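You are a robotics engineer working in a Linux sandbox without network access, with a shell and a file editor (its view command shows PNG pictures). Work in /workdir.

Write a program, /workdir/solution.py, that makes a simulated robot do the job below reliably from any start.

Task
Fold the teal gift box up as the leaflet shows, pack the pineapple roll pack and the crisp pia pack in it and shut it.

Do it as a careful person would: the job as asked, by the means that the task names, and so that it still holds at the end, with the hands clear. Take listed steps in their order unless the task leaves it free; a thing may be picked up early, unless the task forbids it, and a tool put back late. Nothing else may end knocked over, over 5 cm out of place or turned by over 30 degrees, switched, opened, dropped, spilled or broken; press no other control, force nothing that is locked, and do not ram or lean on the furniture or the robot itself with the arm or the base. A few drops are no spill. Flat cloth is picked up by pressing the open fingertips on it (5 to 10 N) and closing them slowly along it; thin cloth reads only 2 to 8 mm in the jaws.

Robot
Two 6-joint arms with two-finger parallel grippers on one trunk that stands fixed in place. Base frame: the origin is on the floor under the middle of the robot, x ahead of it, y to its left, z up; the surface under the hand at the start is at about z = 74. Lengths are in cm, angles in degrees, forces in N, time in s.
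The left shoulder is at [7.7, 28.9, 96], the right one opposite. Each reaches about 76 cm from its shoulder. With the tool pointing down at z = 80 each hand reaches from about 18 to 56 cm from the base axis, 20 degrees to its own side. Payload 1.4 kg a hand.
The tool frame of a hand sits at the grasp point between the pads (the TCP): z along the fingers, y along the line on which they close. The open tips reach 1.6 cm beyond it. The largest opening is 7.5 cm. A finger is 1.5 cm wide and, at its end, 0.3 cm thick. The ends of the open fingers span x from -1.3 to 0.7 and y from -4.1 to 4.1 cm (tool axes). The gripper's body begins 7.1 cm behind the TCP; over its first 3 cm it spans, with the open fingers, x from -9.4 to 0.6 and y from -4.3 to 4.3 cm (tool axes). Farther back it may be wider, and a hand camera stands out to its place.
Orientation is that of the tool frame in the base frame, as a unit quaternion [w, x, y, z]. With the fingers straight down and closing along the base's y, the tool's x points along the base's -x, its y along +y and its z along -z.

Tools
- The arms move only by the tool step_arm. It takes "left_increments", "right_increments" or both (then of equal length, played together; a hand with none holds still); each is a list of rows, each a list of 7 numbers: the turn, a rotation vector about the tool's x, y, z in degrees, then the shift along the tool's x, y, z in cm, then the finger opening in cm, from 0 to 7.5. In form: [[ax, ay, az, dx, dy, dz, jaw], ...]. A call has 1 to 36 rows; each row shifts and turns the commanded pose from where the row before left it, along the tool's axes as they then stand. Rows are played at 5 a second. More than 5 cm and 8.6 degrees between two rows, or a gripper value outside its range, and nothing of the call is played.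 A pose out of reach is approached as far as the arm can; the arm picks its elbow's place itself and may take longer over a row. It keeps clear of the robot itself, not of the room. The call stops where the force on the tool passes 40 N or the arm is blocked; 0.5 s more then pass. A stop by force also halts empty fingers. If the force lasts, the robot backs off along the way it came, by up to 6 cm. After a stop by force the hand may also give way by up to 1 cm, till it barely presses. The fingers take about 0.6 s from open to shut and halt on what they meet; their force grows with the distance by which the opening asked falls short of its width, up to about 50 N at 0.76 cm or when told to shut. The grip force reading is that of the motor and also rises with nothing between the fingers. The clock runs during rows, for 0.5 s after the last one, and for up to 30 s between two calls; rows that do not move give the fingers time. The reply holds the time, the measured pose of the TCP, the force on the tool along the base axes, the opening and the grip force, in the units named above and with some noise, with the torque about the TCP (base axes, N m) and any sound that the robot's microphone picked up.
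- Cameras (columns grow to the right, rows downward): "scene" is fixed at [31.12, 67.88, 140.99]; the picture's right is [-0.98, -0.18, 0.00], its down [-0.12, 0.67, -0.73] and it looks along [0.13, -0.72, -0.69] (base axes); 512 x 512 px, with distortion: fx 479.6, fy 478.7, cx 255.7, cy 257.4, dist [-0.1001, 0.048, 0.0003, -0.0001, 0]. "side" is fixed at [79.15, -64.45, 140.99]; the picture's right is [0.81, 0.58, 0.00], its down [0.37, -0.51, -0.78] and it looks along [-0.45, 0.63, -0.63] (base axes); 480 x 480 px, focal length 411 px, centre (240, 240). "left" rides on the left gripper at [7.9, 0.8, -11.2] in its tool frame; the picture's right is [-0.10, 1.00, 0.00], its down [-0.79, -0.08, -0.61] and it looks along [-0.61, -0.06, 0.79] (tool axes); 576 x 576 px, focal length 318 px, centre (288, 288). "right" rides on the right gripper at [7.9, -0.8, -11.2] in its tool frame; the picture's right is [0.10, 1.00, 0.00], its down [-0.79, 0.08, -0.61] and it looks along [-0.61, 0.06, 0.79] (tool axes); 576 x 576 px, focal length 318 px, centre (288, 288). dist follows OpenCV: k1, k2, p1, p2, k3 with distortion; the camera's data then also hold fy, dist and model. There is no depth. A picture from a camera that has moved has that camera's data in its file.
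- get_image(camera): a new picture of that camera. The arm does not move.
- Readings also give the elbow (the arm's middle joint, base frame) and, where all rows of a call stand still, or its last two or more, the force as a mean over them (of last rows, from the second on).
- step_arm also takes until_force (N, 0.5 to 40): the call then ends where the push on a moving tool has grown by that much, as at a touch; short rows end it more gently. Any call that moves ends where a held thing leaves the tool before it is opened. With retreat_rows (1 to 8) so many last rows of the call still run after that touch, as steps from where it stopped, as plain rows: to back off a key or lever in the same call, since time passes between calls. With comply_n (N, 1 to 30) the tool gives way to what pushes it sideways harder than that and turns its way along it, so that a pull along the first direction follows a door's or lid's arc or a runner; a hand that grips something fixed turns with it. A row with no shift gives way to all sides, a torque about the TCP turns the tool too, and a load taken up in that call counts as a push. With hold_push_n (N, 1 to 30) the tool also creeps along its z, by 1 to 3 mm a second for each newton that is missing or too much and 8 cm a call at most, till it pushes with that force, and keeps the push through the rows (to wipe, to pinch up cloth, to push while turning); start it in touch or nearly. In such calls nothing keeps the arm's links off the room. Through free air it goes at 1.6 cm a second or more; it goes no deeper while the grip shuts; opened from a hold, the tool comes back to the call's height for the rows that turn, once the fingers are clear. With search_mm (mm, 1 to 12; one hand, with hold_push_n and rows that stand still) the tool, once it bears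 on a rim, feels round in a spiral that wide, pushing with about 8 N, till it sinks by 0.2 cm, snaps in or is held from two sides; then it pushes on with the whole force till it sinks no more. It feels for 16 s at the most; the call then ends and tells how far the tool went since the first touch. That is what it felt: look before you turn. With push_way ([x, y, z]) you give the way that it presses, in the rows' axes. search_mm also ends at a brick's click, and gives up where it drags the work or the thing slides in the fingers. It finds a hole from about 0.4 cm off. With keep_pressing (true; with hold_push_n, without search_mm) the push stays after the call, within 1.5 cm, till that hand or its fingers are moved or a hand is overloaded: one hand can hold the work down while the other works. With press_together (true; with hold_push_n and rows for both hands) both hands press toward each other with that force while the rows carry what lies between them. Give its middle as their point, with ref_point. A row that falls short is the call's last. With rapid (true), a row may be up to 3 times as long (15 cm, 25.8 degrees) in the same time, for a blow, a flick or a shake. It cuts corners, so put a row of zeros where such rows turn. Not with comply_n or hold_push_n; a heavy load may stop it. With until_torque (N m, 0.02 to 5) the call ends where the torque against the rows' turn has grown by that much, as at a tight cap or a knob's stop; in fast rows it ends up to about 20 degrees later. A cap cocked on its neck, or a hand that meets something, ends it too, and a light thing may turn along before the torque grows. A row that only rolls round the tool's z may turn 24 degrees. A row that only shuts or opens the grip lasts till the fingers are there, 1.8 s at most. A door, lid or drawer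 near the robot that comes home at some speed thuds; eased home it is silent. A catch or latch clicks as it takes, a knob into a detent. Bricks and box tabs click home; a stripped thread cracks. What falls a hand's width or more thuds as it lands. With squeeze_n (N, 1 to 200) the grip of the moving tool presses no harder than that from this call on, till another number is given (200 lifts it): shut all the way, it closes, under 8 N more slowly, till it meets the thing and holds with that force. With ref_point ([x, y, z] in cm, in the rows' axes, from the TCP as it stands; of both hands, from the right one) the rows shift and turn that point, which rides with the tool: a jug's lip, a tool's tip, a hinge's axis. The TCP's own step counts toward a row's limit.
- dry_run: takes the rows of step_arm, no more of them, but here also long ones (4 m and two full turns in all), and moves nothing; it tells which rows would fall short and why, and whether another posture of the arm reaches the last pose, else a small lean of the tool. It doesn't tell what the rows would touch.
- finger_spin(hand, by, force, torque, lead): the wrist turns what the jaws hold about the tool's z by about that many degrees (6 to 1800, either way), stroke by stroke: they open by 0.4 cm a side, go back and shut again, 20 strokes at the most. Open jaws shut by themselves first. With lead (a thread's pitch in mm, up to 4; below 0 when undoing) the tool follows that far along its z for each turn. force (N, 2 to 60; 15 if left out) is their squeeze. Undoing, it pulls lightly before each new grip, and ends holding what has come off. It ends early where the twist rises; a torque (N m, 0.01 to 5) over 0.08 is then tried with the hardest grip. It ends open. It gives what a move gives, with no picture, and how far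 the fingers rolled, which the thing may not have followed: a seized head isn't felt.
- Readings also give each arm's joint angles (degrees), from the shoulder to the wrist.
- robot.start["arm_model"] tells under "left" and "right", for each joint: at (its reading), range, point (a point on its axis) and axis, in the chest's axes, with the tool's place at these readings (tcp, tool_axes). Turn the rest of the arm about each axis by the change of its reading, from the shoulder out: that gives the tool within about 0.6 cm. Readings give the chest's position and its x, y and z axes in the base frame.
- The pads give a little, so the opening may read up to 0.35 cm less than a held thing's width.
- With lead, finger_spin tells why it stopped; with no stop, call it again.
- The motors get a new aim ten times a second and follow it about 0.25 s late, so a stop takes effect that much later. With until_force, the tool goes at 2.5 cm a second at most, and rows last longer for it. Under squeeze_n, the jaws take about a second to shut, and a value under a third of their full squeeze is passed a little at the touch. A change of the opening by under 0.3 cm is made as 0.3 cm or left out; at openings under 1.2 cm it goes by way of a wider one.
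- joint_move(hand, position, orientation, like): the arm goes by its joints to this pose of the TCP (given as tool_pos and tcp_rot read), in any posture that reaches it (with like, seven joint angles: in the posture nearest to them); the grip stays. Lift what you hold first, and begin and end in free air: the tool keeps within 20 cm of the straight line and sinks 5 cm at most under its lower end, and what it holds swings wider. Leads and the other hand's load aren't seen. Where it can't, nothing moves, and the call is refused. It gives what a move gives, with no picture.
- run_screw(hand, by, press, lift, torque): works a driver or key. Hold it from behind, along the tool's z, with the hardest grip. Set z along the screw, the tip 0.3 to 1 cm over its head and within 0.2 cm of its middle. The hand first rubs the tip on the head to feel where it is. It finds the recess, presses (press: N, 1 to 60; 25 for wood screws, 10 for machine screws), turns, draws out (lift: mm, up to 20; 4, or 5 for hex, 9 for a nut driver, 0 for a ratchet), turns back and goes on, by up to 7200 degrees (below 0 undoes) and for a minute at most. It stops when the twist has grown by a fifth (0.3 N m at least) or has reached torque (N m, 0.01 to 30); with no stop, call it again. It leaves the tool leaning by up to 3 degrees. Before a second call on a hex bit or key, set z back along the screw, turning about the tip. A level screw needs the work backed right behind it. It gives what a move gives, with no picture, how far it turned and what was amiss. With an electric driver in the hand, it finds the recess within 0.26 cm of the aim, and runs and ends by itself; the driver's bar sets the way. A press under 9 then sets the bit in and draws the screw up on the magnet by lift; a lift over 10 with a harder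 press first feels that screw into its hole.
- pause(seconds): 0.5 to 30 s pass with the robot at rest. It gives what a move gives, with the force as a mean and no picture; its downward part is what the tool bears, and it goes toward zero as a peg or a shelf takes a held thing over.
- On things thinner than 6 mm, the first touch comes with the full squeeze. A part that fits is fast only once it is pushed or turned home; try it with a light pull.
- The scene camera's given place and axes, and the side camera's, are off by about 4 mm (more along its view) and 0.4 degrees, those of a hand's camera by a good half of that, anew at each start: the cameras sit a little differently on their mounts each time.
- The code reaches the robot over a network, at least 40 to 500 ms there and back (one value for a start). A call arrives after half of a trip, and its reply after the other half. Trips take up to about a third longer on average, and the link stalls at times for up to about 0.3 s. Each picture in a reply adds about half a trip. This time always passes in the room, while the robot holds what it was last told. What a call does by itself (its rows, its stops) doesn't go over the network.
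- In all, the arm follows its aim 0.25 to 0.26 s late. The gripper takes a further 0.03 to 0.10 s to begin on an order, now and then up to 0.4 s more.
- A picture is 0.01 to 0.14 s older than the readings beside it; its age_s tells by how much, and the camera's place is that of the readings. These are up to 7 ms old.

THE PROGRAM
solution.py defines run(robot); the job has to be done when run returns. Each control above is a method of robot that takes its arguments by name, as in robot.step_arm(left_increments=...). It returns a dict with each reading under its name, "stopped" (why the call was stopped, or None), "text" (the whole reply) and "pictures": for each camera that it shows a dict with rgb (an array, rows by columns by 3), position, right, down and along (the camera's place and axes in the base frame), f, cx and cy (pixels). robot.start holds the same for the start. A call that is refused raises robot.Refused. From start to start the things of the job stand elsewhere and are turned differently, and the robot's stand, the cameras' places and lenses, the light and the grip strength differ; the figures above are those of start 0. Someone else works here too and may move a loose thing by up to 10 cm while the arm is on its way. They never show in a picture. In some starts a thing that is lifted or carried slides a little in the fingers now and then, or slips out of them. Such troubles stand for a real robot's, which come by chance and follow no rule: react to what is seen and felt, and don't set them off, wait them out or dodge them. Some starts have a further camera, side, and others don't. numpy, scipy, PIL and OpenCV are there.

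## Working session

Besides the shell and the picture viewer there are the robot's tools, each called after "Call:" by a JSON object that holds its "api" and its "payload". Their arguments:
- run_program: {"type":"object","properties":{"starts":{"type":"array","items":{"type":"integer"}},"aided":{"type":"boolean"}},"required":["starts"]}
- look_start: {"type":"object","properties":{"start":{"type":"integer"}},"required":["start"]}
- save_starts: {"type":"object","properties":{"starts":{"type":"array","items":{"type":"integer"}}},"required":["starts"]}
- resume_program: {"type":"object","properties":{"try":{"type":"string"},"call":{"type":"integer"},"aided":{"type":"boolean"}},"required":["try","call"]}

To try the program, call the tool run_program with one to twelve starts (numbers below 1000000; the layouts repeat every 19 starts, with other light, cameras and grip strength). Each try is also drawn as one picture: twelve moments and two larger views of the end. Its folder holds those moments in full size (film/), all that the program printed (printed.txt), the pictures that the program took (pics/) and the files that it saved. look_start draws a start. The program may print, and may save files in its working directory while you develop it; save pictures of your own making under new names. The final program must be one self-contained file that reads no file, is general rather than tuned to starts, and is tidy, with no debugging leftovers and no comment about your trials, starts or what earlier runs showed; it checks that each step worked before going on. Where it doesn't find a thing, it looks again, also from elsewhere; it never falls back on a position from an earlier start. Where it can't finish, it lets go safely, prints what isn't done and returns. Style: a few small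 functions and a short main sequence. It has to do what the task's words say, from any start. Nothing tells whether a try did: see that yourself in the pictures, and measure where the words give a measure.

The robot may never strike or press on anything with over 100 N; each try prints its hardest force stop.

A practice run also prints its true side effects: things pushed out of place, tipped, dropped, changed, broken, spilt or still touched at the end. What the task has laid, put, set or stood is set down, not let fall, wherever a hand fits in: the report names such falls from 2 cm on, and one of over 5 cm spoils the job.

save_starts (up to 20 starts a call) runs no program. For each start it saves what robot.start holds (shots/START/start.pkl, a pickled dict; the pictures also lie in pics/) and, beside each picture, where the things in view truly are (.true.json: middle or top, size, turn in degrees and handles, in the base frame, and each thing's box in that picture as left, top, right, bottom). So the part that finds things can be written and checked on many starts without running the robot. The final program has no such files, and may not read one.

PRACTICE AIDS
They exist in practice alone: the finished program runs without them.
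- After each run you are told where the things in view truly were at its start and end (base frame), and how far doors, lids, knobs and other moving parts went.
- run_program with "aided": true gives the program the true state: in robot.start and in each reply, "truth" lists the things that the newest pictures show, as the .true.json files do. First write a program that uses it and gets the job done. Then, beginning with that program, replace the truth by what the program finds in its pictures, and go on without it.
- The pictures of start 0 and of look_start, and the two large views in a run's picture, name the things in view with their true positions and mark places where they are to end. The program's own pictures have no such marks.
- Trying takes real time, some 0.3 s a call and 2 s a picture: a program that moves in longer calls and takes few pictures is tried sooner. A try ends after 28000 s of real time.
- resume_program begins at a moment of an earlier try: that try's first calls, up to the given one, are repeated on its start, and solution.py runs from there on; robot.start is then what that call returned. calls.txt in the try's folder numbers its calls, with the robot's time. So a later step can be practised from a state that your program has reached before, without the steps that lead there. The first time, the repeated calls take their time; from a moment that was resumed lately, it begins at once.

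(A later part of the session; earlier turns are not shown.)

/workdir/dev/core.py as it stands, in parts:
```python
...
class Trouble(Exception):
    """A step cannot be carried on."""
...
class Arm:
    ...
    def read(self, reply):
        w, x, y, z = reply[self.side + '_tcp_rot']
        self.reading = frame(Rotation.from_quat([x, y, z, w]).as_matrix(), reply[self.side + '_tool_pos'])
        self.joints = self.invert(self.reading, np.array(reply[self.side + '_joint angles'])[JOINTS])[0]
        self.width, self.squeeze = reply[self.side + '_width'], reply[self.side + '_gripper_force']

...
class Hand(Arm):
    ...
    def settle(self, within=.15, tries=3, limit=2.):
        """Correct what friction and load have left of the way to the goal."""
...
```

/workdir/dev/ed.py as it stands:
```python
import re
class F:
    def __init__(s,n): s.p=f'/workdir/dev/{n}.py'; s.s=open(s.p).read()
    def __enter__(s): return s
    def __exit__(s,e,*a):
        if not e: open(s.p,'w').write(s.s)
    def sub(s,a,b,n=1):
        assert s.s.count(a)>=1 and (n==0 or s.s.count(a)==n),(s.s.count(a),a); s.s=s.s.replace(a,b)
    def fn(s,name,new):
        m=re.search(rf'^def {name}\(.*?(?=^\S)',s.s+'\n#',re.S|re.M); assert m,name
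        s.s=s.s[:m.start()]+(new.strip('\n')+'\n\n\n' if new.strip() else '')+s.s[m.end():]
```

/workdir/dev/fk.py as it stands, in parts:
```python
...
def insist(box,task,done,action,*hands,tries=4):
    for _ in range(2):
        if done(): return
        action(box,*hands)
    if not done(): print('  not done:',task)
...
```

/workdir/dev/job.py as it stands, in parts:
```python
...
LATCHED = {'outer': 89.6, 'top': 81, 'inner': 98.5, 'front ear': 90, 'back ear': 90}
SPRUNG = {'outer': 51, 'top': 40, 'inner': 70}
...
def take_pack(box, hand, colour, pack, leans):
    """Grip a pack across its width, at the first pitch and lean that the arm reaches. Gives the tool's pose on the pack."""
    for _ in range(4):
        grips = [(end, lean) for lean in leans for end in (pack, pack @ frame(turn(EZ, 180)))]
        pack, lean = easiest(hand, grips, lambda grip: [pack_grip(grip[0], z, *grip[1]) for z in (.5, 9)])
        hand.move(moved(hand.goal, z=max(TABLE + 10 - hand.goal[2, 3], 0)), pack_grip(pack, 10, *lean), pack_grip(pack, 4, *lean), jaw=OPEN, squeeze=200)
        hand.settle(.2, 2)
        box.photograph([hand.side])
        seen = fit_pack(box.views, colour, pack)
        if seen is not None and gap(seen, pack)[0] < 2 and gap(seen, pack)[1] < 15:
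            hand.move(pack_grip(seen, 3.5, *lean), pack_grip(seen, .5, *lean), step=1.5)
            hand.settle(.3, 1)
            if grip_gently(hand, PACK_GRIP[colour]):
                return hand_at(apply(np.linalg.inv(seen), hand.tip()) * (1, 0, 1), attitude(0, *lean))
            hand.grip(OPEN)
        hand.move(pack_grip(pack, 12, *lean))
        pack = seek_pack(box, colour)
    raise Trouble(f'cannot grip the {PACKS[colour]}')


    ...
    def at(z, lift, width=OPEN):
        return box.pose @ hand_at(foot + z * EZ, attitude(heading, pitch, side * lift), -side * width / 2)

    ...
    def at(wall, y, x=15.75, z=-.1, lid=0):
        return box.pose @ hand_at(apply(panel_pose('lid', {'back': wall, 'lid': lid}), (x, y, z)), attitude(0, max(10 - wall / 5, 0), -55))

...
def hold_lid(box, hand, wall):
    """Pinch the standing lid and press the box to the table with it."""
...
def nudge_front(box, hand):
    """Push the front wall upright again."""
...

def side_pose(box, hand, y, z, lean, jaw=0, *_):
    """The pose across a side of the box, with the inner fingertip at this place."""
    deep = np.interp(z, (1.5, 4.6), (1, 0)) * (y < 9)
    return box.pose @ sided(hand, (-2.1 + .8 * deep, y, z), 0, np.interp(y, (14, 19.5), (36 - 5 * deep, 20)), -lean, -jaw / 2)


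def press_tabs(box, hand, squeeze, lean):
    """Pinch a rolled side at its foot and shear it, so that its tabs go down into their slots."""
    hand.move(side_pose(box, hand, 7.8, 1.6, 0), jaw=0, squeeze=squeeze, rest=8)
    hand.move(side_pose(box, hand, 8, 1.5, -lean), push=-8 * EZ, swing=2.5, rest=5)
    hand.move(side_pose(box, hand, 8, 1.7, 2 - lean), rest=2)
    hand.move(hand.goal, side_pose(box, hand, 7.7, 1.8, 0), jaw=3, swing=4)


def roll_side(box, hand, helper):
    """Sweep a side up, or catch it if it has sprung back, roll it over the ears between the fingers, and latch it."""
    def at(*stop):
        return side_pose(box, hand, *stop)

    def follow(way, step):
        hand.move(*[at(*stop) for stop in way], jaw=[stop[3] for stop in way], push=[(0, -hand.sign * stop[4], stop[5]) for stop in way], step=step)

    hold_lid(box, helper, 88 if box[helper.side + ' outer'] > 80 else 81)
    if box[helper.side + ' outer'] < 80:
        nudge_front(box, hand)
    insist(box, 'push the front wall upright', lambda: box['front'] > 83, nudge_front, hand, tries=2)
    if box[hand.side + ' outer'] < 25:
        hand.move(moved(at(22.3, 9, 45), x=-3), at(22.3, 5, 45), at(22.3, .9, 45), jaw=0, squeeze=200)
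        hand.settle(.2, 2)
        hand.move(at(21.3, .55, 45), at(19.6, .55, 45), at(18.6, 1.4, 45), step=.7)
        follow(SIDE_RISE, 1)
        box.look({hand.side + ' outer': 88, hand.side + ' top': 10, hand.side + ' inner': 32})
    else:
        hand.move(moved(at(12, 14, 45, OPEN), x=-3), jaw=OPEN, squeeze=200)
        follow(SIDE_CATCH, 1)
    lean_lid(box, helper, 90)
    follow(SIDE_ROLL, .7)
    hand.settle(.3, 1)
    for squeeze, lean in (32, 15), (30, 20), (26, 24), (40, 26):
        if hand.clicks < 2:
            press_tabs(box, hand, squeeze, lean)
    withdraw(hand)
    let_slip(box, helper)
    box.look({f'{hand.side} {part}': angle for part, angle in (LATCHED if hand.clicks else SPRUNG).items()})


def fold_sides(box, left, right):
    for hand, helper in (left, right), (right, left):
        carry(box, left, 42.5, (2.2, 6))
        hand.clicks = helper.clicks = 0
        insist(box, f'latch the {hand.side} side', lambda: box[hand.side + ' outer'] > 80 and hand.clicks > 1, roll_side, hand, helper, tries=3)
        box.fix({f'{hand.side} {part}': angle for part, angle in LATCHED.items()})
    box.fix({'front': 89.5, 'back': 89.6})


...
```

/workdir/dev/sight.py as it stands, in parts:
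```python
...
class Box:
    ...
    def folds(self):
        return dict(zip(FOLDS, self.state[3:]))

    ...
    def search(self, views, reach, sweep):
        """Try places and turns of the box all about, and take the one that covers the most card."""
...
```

```bash
cd /workdir && dev/ll 122 16 455 600 | grep -vE 'hold_lid|let_slip|clamp|lean_lid:36[23]' | cut -c1-150
```

```text
455 press_tabs:442 L at [-1 7.8 1.7] err [0.4 -0.2 0] w 0.86/31 F [2 -4 -1] gap 0.6
 true [42.8 0.4 1 0] 
457 press_tabs:443 L at [-1.1 7.4 1.7] err [0.3 -0.3 -0.1] w 3.06/0 F [4 -2 -2] gap 0.7
 true [42.8 0.4 1 0] LO=89 LT=50 LI=114
459 withdraw:53 L at [-7.7 24.9 22.8] err [0 0.2 -0.2] w 7.45/0 F [-3 0 -3] gap 0.4
463 withdraw:53 R at [-8.8 -25.3 23.1] err [-0.1 -0.1 0.1] w 7.45/0 F [3 1 1] gap 0.7
#464 roll_side:475 [41.8 0.5 1.1] d[-0.6 -0.1 -0.9] q0.86 F=87 B=87 LFe=80/84 RFe=89/83 LBe=83/85 RBe=85 LO=82/52 LT=54?/32 LI=72? RI=12 LW=7 RW=2/14
#473 lean_lid:364 [41.9 0.7 1.1] d[-0.7 0 -0.9] q0.87 F=87 B=82 LFe=80 RFe=89/83 LBe=83 RBe=85 LO=81 LT=54 LI=72 RI=13 LW=7 RW=1/4
477 nudge_front:406 L at [-10.2 5.2 3.7] err [-0.2 0.2 -0.3] w 0.00/41 F [0 0 2] gap 0.3
478 nudge_front:407 L at [-6.2 4.9 4.2] err [0.4 -0.1 0.2] w 0.00/42 F [-5 1 1] gap 0.6
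479 nudge_front:408 L at [-6.3 5 4.1] err [0.3 0 0.1] w 0.00/41 F [0 -1 0] gap 1.3
480 nudge_front:409 L at [-8.8 5.2 9.8] err [0.2 0.2 -0.2] w 0.00/41 F [-1 1 -2] gap 1.3
#481 nudge_front:410 [41.9 0.7 0.8] d[-0.7 0 -0.2] q0.90 F=104/88 B=82 LFe=80/86 RFe=89/83 LBe=83 RBe=85 LO=81/51 LT=54/32 LI=72 RI=13 LW=7 RW=1/4
485 roll_side:465 L at [-5.1 14.8 11.2] err [0 0.1 -0.2] w 7.45/0 F [4 -1 -2] gap 0.7
486 follow:452 L at [-1.9 7.9 7] err [0.2 -0.3 0.2] w 7.49/0 F [0 0 -3] gap 1.4
 true [42.6 0.6 1 0] B=80 LFe=86 LBe=85 LO=62 LT=32 LI=71
#489 lean_lid:364 [42 0.4 0.3] d[-0.6 -0.3 -0.7] q0.89 F=103/88 B=90 LFe=80/86 RFe=89/83 LBe=83/86 RBe=85 LO=81/61 LT=54/32 LI=72 RI=13 LW=7 RW=1/4
493 follow:452 L at [-1.4 7 1.7] err [-0.1 -0.2 0.1] w 3.02/0 F [-3 2 2] gap 0.6
 true [42.7 0.7 1 0] F=88 B=88 LFe=89 LBe=89 LO=89 LT=46 LI=112
495 press_tabs:440 L at [-1.2 8.1 1.5] err [0.1 0.3 -0.1] w 0.83/37 F [0 -2 0] gap 0.7
 true [42.7 0.7 1 0] LO=90 LT=58 LI=122
497 press_tabs:441 L at [-1.1 7.6 1.4] err [0.2 -0.4 -0.1] w 1.58/33 F [-3 8 10] gap 3.4
 true [43.1 0.1 1 0] LT=77 LI=103 lid=3 RW=5
499 press_tabs:442 L at [-1 7.6 1.5] err [0.4 -0.4 -0.2] w 1.44/31 F [2 2 0] gap 0.7
 true [43.2 0.1 1 0] LT=73 LI=108
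501 press_tabs:443 L at [-1.4 8 1.5] err [0 0.3 -0.3] w 3.02/0 F [3 -3 -1] gap 0.9
 true [43.2 0.2 0 0] LT=70 LI=109
503 press_tabs:440 L at [-1.3 7.7 1.5] err [0.1 -0.1 -0.1] w 0.86/37 F [-4 2 0] gap 0.6
 true [43.2 0.2 0 0] LT=67 LI=113 RW=4
505 press_tabs:441 L at [-1.4 7.5 1.3] err [-0.1 -0.5 -0.2] w 2.02/34 F [-6 12 12] gap 3.0 heard: click, click
 true [43.5 -0.1 1 0] LT=82 LI=99 RW=5
507 press_tabs:442 L at [-1.2 7.5 1.5] err [0.1 -0.5 -0.2] w 1.91/28 F [2 0 2] gap 0.8
 true [43.5 -0.1 1 0] 
509 press_tabs:443 L at [-1.4 8 1.4] err [0 0.3 -0.4] w 2.99/0 F [3 -3 -2] gap 1.0
 true [43.5 0.1 0 0] LT=80 RW=4
511 withdraw:53 L at [-7.7 24.8 22.9] err [0.1 0.1 -0.1] w 7.49/0 F [-3 -2 -2] gap 0.3
515 withdraw:53 R at [-8.2 -25.3 23.1] err [-0.1 0 0.1] w 7.49/0 F [3 0 2] gap 0.7
#516 roll_side:475 [42.6 0.5 -0.3] d[-0.6 0 -0.3] q0.86 F=103 B=90 LFe=95/90 RFe=89/83 LBe=83/90 RBe=85 LO=89 LT=88?/80 LI=104?/100 RI=13 LW=7 RW=2/14
#526 lean_lid:364 [42.7 0.4 -1.1] d[-0.5 0 -1.1] q0.91 F=102/88 B=88 RFe=89/83 RBe=85 RI=12 LW=7/4 RW=2/14
530 roll_side:459 R at [-2.4 -22.4 0.5] err [-0.3 -0.1 -0.4] w 0.00/39 F [-1 -1 1] gap 0.5
531 roll_side:460 R at [-1.7 -22.4 0.9] err [0.4 -0.1 0] w 0.00/38 F [-2 0 -2] gap 1.3
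532 roll_side:460 R at [-2.4 -22.1 0.9] err [-0.3 0.2 0] w 0.00/38 F [2 0 -1] gap 0.8
533 roll_side:461 R at [-1.8 -20.1 0.5] err [0.3 -1.5 -0.9] w 0.00/39 F [2 -7 0] gap 2.1
534 follow:452 R at [-0.9 -11.8 5.9] err [1.2 -3.2 -1] w 6.52/0 F [-6 -16 5] gap 4.0
 true [44.5 2.3 -1 0] RFe=87 RBe=88 RO=67 RT=-1 RI=10 lid=0 RW=19
#536 roll_side:463 [43.9 2.4 -1.3] d[-0.6 0.1 -0.3] q0.93 F=101 B=90 RFe=89 RBe=85 RO=67 RT=-7?/-1 RI=17?/10 LW=7 RW=2/19
#542 lean_lid:364 [43.8 3.5 -2.2] d[-0.6 0.1 -0.2] q0.93 F=100 B=89 RFe=89 RBe=85 RO=68 RT=-7/-2 RI=17/7 LW=8 RW=2/20
546 follow:452 R at [-0.7 -9.3 3.4] err [0.5 -2.1 1.8] w 2.88/0 F [-6 -10 12] gap 3.2
 true [46 4.9 -1 0] RFe=90 RBe=91 RO=90 RT=12 RI=20 lid=5
548 roll_side:469 R at [-0.7 -9.2 3.2] err [0.6 -2 1.6] w 2.84/0 F [-5 -12 23] gap 6.0
549 press_tabs:440 R at [-0.5 -8.5 2.6] err [0.8 -0.7 1] w 0.00/42 F [-1 -3 8] gap 2.5
 true [46 4.5 0 0] RFe=93 RBe=93 RT=14 RI=25
551 press_tabs:441 R at [-0.8 -9.4 2.9] err [0.4 -1.4 1.4] w 0.00/41 F [-3 -8 16] gap 5.3
 true [46.1 4.5 -1 0] RT=27 RI=28
553 press_tabs:442 R at [-0.5 -9.4 3.1] err [0.8 -1.5 1.4] w 0.00/42 F [0 -1 6] gap 1.8
 true [46.1 4.4 0 0] RI=27
555 press_tabs:443 R at [-0.5 -10.2 2.8] err [0.7 -2.5 1] w 2.92/0 F [2 -4 7] gap 2.5
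 true [46.1 4.4 -1 0] RT=32 RI=20
557 press_tabs:440 R at [-0.5 -9.3 2.3] err [0.7 -1.5 0.7] w 0.00/0 F [-5 -7 6] gap 1.9
 true [46 3.9 0 0] RFe=90 RBe=90 RT=21 RI=18 lid=4 LW=5
559 press_tabs:441 R at [-0.9 -10.3 3.1] err [0.3 -2.4 1.6] w 0.00/0 F [-2 -8 16] gap 5.4
 true [46 3.9 0 0] RT=41 RI=21 lid=5
561 press_tabs:442 R at [-0.6 -10.4 3.3] err [0.6 -2.4 1.6] w 0.00/0 F [2 0 6] gap 2.6
 true [46 3.9 0 0] 
563 press_tabs:443 R at [-0.7 -10.9 2.7] err [0.6 -3.2 0.9] w 2.92/0 F [1 -5 7] gap 3.2
 true [46 3.9 0 0] 
565 press_tabs:440 R at [-0.5 -9.6 2.3] err [0.7 -1.9 0.7] w 0.00/41 F [-4 -6 6] gap 2.2
 true [45.7 3.5 0 0] RT=33
567 press_tabs:441 R at [-0.8 -10.9 3.3] err [0.4 -2.9 1.8] w 0.00/41 F [-2 -9 16] gap 5.8
 true [45.7 3.5 0 0] RT=56 RI=15
569 press_tabs:442 R at [-0.6 -11 3.5] err [0.7 -3 1.8] w 0.00/42 F [2 -1 6] gap 3.2
 true [45.7 3.5 0 0] 
571 press_tabs:443 R at [-0.6 -11.3 2.7] err [0.6 -3.7 0.9] w 2.92/0 F [2 -4 7] gap 3.6
 true [45.7 3.5 0 0] RBe=91 RI=23
573 press_tabs:440 R at [-0.6 -9.9 2.3] err [0.7 -2.2 0.7] w 0.00/0 F [-6 -7 6] gap 2.5
 true [45.5 3.2 0 0] RT=54
575 press_tabs:441 R at [-0.8 -11.3 3.4] err [0.3 -3.3 1.9] w 0.00/0 F [-1 -9 15] gap 6.2
 true [45.5 3.2 0 0] RT=61 RI=20
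577 press_tabs:442 R at [-0.6 -11.3 3.6] err [0.6 -3.4 1.9] w 0.00/0 F [2 -1 6] gap 3.5
 true [45.5 3.2 0 0] 
579 press_tabs:443 R at [-0.7 -11.6 2.7] err [0.6 -4 0.9] w 2.92/0 F [1 -5 7] gap 3.8
 true [45.5 3.2 -1 0] RI=22
581 withdraw:53 R at [-8.9 -29 22.7] err [-0.1 -0.2 -0.3] w 7.45/0 F [-3 2 -3] gap 0.6
585 withdraw:53 L at [-10.5 21.1 23.2] err [0.1 -0.1 0.2] w 7.49/0 F [2 1 1] gap 0.9
#586 roll_side:475 [43.8 1.8 -0.9] d[-0.6 0 -0.9] q0.78 F=99 B=87 RFe=89 RBe=85/90 RO=88 RT=58? RI=75?/23 LW=8 RW=2/151
#596 lean_lid:364 [43.8 1.7 -1.5] d[-0.6 0.1 -0.5] q0.84 F=98/88 B=87 RFe=89 RBe=85 RO=88 RT=58 RI=75/24 LW=7/4 RW=2/151
600 roll_side:465 R at [-5.3 -14.8 10.9] err [-0.2 -0.1 -0.4] w 7.45/0 F [0 -1 2] gap 0.3
```

```bash
cd /workdir && cat > /tmp/s.py <<'EOT'
import re,glob,numpy as np
for d in sorted(glob.glob('/workdir/runs/11[12]_start*')+glob.glob('/workdir/runs/122_start*')):
    L=open(d+'/log.txt').read().split('\n')
    for i,l in enumerate(L):
        if 'follow' in l and 'roll_side' in L[i-1] and 'lean' not in L[i-1] and ' w 0.0' in L[i-1]:
            f=lambda l: re.sub(r' +',' ',re.search(r'err (\[.*?\])',l)[1])
            side=l.split()[3]
            look=[x for x in L[:i] if x.startswith('#')][-1]
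            j=next((k for k in range(i+1,len(L)) if 'follow' in L[k]),None)
            print(d[14:],side,re.findall(side+r'I=\S+',look),f(L[i-2]),f(L[i-1]),'rise',f(l),'roll',j and f(L[j]))
EOT
dev/py /tmp/s.py; dev/ll 122 16 600 640 | grep -vE 'hold_lid|let_slip|clamp|lean_lid:36[23]' | cut -c1-150
```

```text
111_start10 L ['LI=17'] [-0.3 -0.1 -0.2] [ 0.1 0.1 -0.3] rise [ 0.1 -0.1 -0. ] roll [ 0.3 -0.8 0.6]
111_start10 R ['RI=11'] [-0.1 0.1 -0.2] [ 0.1 -0.9 -0.4] rise [-0.2 0.2 0.1] roll [0.2 0.8 0.7]
111_start12 L ['LI=16'] [ 0. -0.1 0.1] [-0.2 0.2 -0.3] rise [-0.1 -0.1 0. ] roll [ 0.2 -0.6 0.4]
111_start12 R ['RI=11'] [-0.2 -0. -0.1] [ 0.1 -0.7 -0.4] rise [-0.1 0.1 0.2] roll [0.1 0.6 0.7]
111_start15 L ['LI=15'] [-0.1 -0.1 -0.1] [ 0. 0.2 -0.2] rise [ 0. -0.2 -0. ] roll [ 0.3 -0.7 0.6]
111_start15 R ['RI=13'] [ 0. 0. -0.2] [ 0.1 -1.6 -0.7] rise [-0.3 0.2 -0. ] roll [0.1 0.7 0.5]
111_start18 L ['LI=12'] [-0.3 0. -0.1] [-0. 0.9 -0.6] rise [-0. -0.1 0.1] roll [ 0.3 -0.4 0.5]
111_start18 R ['RI=16'] [-0.1 0. -0. ] [-0.2 -0.2 -0.2] rise [-0.3 0.1 -0.1] roll [0.1 0.5 0.5]
111_start3 L ['LI=11'] [ 0.1 -0. -0.2] [-0.2 0.7 -0.4] rise [-0.2 0.1 -0.2] roll [ 0.1 -0.6 0.3]
111_start3 R ['RI=13'] [ 0.1 -0.1 -0.1] [ 0.5 -1.4 -0.5] rise [0.4 0.1 0.2] roll [0.6 0.6 0.6]
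111_start4 L ['LI=12'] [-0.1 0. -0. ] [ 0.1 1.7 -0.7] rise [-0.1 -0.2 0.2] roll [ 0.1 -0.6 0.7]
111_start4 R ['RI=12'] [-0.4 0.1 0. ] [-0.1 -0.8 -0.4] rise [-0. 0. 0.2] roll [0.1 0.4 0.6]
112_start11 L ['LI=19'] [-0.3 -0.3 -0. ] [-0.1 0.2 -0.2] rise [-0. -0.3 0.3] roll [ 0.1 -0.5 0.5]
112_start11 R ['RI=12'] [-0.3 0.2 -0.1] [ 0.5 -1.3 -0.6] rise [0.2 0.1 0.1] roll [0.4 0.5 0.3]
112_start16 L ['LI=24'] [-0.2 -0. -0.1] [-0.2 0.4 -0.4] rise [-0. -0.2 0. ] roll [ 0.2 -0.6 0.2]
112_start16 L ['LI=100/70'] [-0.3 -0.1 -0.1] [-0.3 0.1 -0.4] rise [-0.1 0.6 0.1] roll [ 1.9 -0.5 4.2]
112_start16 L ['LI=103'] [ 0.1 0.1 -0.1] [-0.3 0.2 -0.4] rise [-0.2 0.1 -0.2] roll [-0.2 -0.1 -0.1]
112_start17 L ['LI=13'] [-0.3 -0.1 -0.1] [-0.1 0.7 -0.7] rise [ 0. 0.1 -0. ] roll [ 0.1 -0.5 0.3]
112_start17 R ['RI=11'] [-0.2 0. -0. ] [ 0.2 -0.7 -0.5] rise [-0.2 0.1 0. ] roll [-0.1 0.6 0.4]
112_start6 L ['LI=10'] [-0.5 -0.1 -0.1] [-0.2 1.2 -0.6] rise [-0.5 -0.1 -0. ] roll [-0.4 -0.6 0.4]
112_start6 R ['RI=12'] [-0.2 0.1 -0.1] [ 0.1 -0.3 -0.3] rise [0. 0.2 0. ] roll [0.1 0.5 0.3]
112_start8 L ['LI=9'] [-0.2 -0.1 -0. ] [-0.1 1.7 -0.9] rise [-0.1 -0.2 0.3] roll [-0. -0.6 0.6]
112_start8 R ['RI=17'] [ 0.1 -0. 0. ] [ 0. -0.2 -0.3] rise [-0.1 0. -0.1] roll [-0. 0.3 0.3]
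112_start9 L ['LI=16'] [-0.4 -0. -0.2] [-0.2 0.3 -0.3] rise [-0.1 0.1 0.1] roll [-0. -0.5 0.3]
112_start9 R ['RI=10'] [-0.1 -0.1 -0. ] [ 0.3 -1.8 -0.8] rise [0. 0.1 0.2] roll [-0. 0.6 0.4]
122_start16 L ['LI=24'] [ 0. -0. -0.] [-0.1 0.4 -0.4] rise [ 0.1 -0.2 0.1] roll [ 0.2 -0.6 0.3]
122_start16 R ['RI=12'] [-0.3 0.2 -0. ] [ 0.3 -1.5 -0.9] rise [ 1.2 -3.2 -1. ] roll [ 0.5 -2.1 1.8]
600 roll_side:465 R at [-5.3 -14.8 10.9] err [-0.2 -0.1 -0.4] w 7.45/0 F [0 -1 2] gap 0.3
601 follow:452 R at [-1.9 -7.7 7.2] err [0.2 0.5 0.4] w 7.45/0 F [-1 -2 -3] gap 1.3
 true [44.4 1.7 -1 0] RBe=90 RT=57 RI=24 lid=2 LW=4 RW=151
#605 lean_lid:364 [43.7 1.8 -2.2] d[-0.6 0.1 -1.2] q0.83 F=97 B=87 RFe=89 RBe=85/90 RO=90 RT=58 RI=75/24 lid=1/4 LW=7/4 RW=2/153
609 follow:452 R at [-1 -6.6 2.2] err [0.4 0.6 0.6] w 2.95/0 F [-4 -3 4] gap 1.5
 true [44.5 1.8 -2 0] RT=99 RI=54 lid=4 RW=153
611 roll_side:469 R at [-1 -6.7 1.8] err [0.4 0.5 0.2] w 2.95/0 F [-2 -2 2] gap 2.1
612 press_tabs:440 R at [-0.8 -7.8 1.9] err [0.5 0 0.3] w 0.90/23 F [3 2 1] gap 0.7
 true [44.5 1.7 -2 0] RT=73 RI=107 RW=137
614 press_tabs:441 R at [-0.9 -7.2 1.6] err [0.4 0.8 0.1] w 1.48/36 F [-5 -9 11] gap 4.3 heard: click, click
 true [44.8 2.2 -3 0] RT=91 RI=90 LW=5
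616 press_tabs:442 R at [-0.7 -7.2 1.8] err [0.7 0.7 0.1] w 1.40/30 F [3 0 2] gap 0.9
 true [44.8 2.2 -2 0] 
618 press_tabs:443 R at [-1.6 -8.3 1.2] err [-0.2 -0.6 -0.6] w 2.99/0 F [2 2 -2] gap 1.4
 true [44.8 1.9 -2 0] RT=89 lid=2 LW=4
620 withdraw:53 R at [-8.8 -27.3 22.6] err [-0.2 -0.2 -0.4] w 7.45/0 F [-5 2 -3] gap 0.7
624 withdraw:53 L at [-10.4 23 23.2] err [0.2 0.2 0.2] w 7.45/0 F [3 0 2] gap 0.9
#625 roll_side:475 [44 1.6 -2.7] d[-0.6 0 -0.7] q0.81 F=97/89 B=88 RFe=90 RBe=83/90 RO=86/90 RT=67?/89 RI=98?/90 LW=8 RW=2/103
== end after call 628 t=1003.1
```

```bash
cd /workdir && cat > /tmp/e.py <<'EOT'
from ed import *
with F('job') as f:
    f.sub('''push=[(0, -hand.sign * stop[4], stop[5]) for stop in way], step=step)
''','''push=[(0, -hand.sign * stop[4], stop[5]) for stop in way], step=step)
        if hand.lag() > 2:
            raise Trouble('the side has jammed')
''')
    f.sub("if box[hand.side + ' outer'] < 25:","if box[hand.side + ' top'] + box[hand.side + ' inner'] < 65:")
    f.sub("at(21.3, .55, 45), at(19.6, .55, 45), at(18.6, 1.4, 45), step=.7)","at(21.5, .45, 45), at(20.3, .45, 45), at(19.6, 1.1, 45), at(18.6, 1.8, 45), step=.5)")
    f.sub('''jaw=0, squeeze=squeeze, rest=8)
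''','''jaw=0, squeeze=squeeze, rest=8)
    if not .4 < hand.width < 2:
        raise Trouble('the side is not between the fingers')
''')
    f.sub('''    hand.settle(.3, 1)
    for squeeze, lean in''','''    hand.settle(.3, 1)
    box.look(of_side(hand, LATCHED))
    for squeeze, lean in''')
    f.sub("box.look({f'{hand.side} {part}': angle for part, angle in (LATCHED if hand.clicks else SPRUNG).items()})","box.look(of_side(hand, LATCHED if hand.clicks else SPRUNG))")
    f.sub("box.fix({f'{hand.side} {part}': angle for part, angle in LATCHED.items()})","box.fix(of_side(hand, LATCHED))")
    f.sub("box.look({hand.side + ' outer': 88, hand.side + ' top': 10, hand.side + ' inner': 32})","box.look(of_side(hand, {'outer': 88, 'top': 10, 'inner': 32}))")
    f.sub("def side_pose(",'''def of_side(hand, folds):
    return {f'{hand.side} {part}': angle for part, angle in folds.items()}


def side_pose(''')
    f.sub("lambda: box[hand.side + ' outer'] > 80 and hand.clicks > 1","lambda: hand.clicks > 1")
    f.sub('''    hold_lid(box, helper, 88 if box[helper.side + ' outer'] > 80 else 81)
    if box[helper.side + ' outer'] < 80:
        nudge_front(box, hand)
    insist(box, 'push the front wall upright', lambda: box['front'] > 83, nudge_front, hand, tries=2)
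''','''    hold_lid(box, helper, 88 if box.fixed else 81)
    if not box.fixed:
        nudge_front(box, hand)
        insist(box, 'push the front wall upright', lambda: box['front'] > 83, nudge_front, hand, tries=2)
''')
EOT
dev/py /tmp/e.py && dev/py dev/fk.py 4 5 | grep -v '{}$'; grep -h 'lever' runs/112_start{6,8,9}/log.txt | grep -E '^#|lever:2(4[0-9]|5[0-9])' | tail -24 | sed -E 's/\[ +/[/g; s/ +/ /g' | cut -c1-150
```

```text
4 t=877 dq4 [2, 1] {'bend_tuck:584 r off 0.1': 6.5, 'catch_tuck:626 r off 0.1': 6.5, 'catch_tuck:628 r off 0.2': 9.2}
5 t=884 dq4 [1, -3] {'catch_tuck:628 r off 0.1': 5.3}
#188 pry>lever:222 [35.6 -1. 0.2] d[0.2 -0.4 0.2] q0.79 F=21. B=40. LW=14
#197 pry>lever:229 [35.7 -1. 0.1] d[0.3 -0.4 0.1] q0.79 F=21. B=40. RI=13. LW=14
#203 pry>lever:222 [35.7 -1.1 0. ] d[0.3 -0.5 0. ] q0.91 F=22. B=40. RI=13. LW=14.
#213 pry>lever:229 [35.7 -1. 0. ] d[0.3 -0.5 0. ] q0.93 F=22. B=40. LI=11. RI=13. LW=13.
#120 pry>lever:222 [28.7 -1.9 4.9] d[0. -0.2 -0.1] q0.92
#132 pry>lever:229 [28.8 -1.8 5. ] d[0.1 -0.1 -0. ] q0.92 LW=20.
#171 pry>lever:222 [36.1 -0.6 0.7] d[-0.1 0.1 -0.3] q0.92 B=40. LW=14
#181 pry>lever:229 [36.1 -0.6 0.8] d[-0.1 0.1 -0.2] q0.93 F=17. B=40. LW=14
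#186 pry>lever:222 [36.1 -0.6 0.7] d[-0.1 0.1 -0.3] q0.93 F=17. B=40. LW=14
#197 pry>lever:229 [36. -0.6 0.8] d[-0.2 0.1 -0.2] q0.92 F=25. B=40. LW=14
#203 pry>lever:222 [36. -0.6 0.8] d[-0.2 0.1 -0.2] q0.92 F=25. B=40. LW=14
#213 pry>lever:229 [36. -0.6 0.8] d[-0.2 0. -0.2] q0.92 F=24. B=40. RI=18. LW=14
#219 pry>lever:222 [36. -0.7 0.7] d[-0.2 -0.1 -0.3] q0.92 F=25. B=40. RI=17. LW=15.
#229 pry>lever:229 [36. -0.6 0.6] d[-0.2 -0.1 -0.4] q0.92 F=25. B=39. LI=10. RI=17. LW=14.
#120 pry>lever:222 [28.9 2.1 -3.5] d[-0.1 -0.1 -0.5] q0.87
#129 pry>lever:229 [29. 2.1 -3.4] d[-0. -0.2 -0.4] q0.87 LW=20.
#169 pry>lever:222 [34.4 -0.4 1.7] d[-0.2 0. -0.3] q0.91 B=40. LW=14
#181 pry>lever:229 [34.2 -0.4 1.6] d[-0.2 0. -0.4] q0.91 F=13. B=39. LW=14
#186 pry>lever:222 [34.2 -0.3 1.5] d[-0.2 0.1 -0.5] q0.91 F=13. B=39. LW=14
#196 pry>lever:229 [34.2 -0.3 1.5] d[-0.2 0.1 -0.5] q0.91 F=25. B=39. LW=14
#202 pry>lever:222 [34.2 -0.3 1.4] d[-0.2 0.1 -0.6] q0.87 F=25. B=39. LW=14.
#213 pry>lever:229 [34.3 -0.3 1.4] d[-0.1 0.1 -0.6] q0.89 F=24. B=40. RI=11. LW=15
#219 pry>lever:222 [34.3 -0.5 1.3] d[-0.1 -0.1 -0.7] q0.88 F=24. B=40. RI=11. LW=14.
#229 pry>lever:229 [34.3 -0.5 1.3] d[-0.1 -0.1 -0.7] q0.88 F=24. B=39. LI=16. RI=11. LW=13.
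```

```bash
cd /workdir && dev/harness >/dev/null
```

```text
(no output)
```

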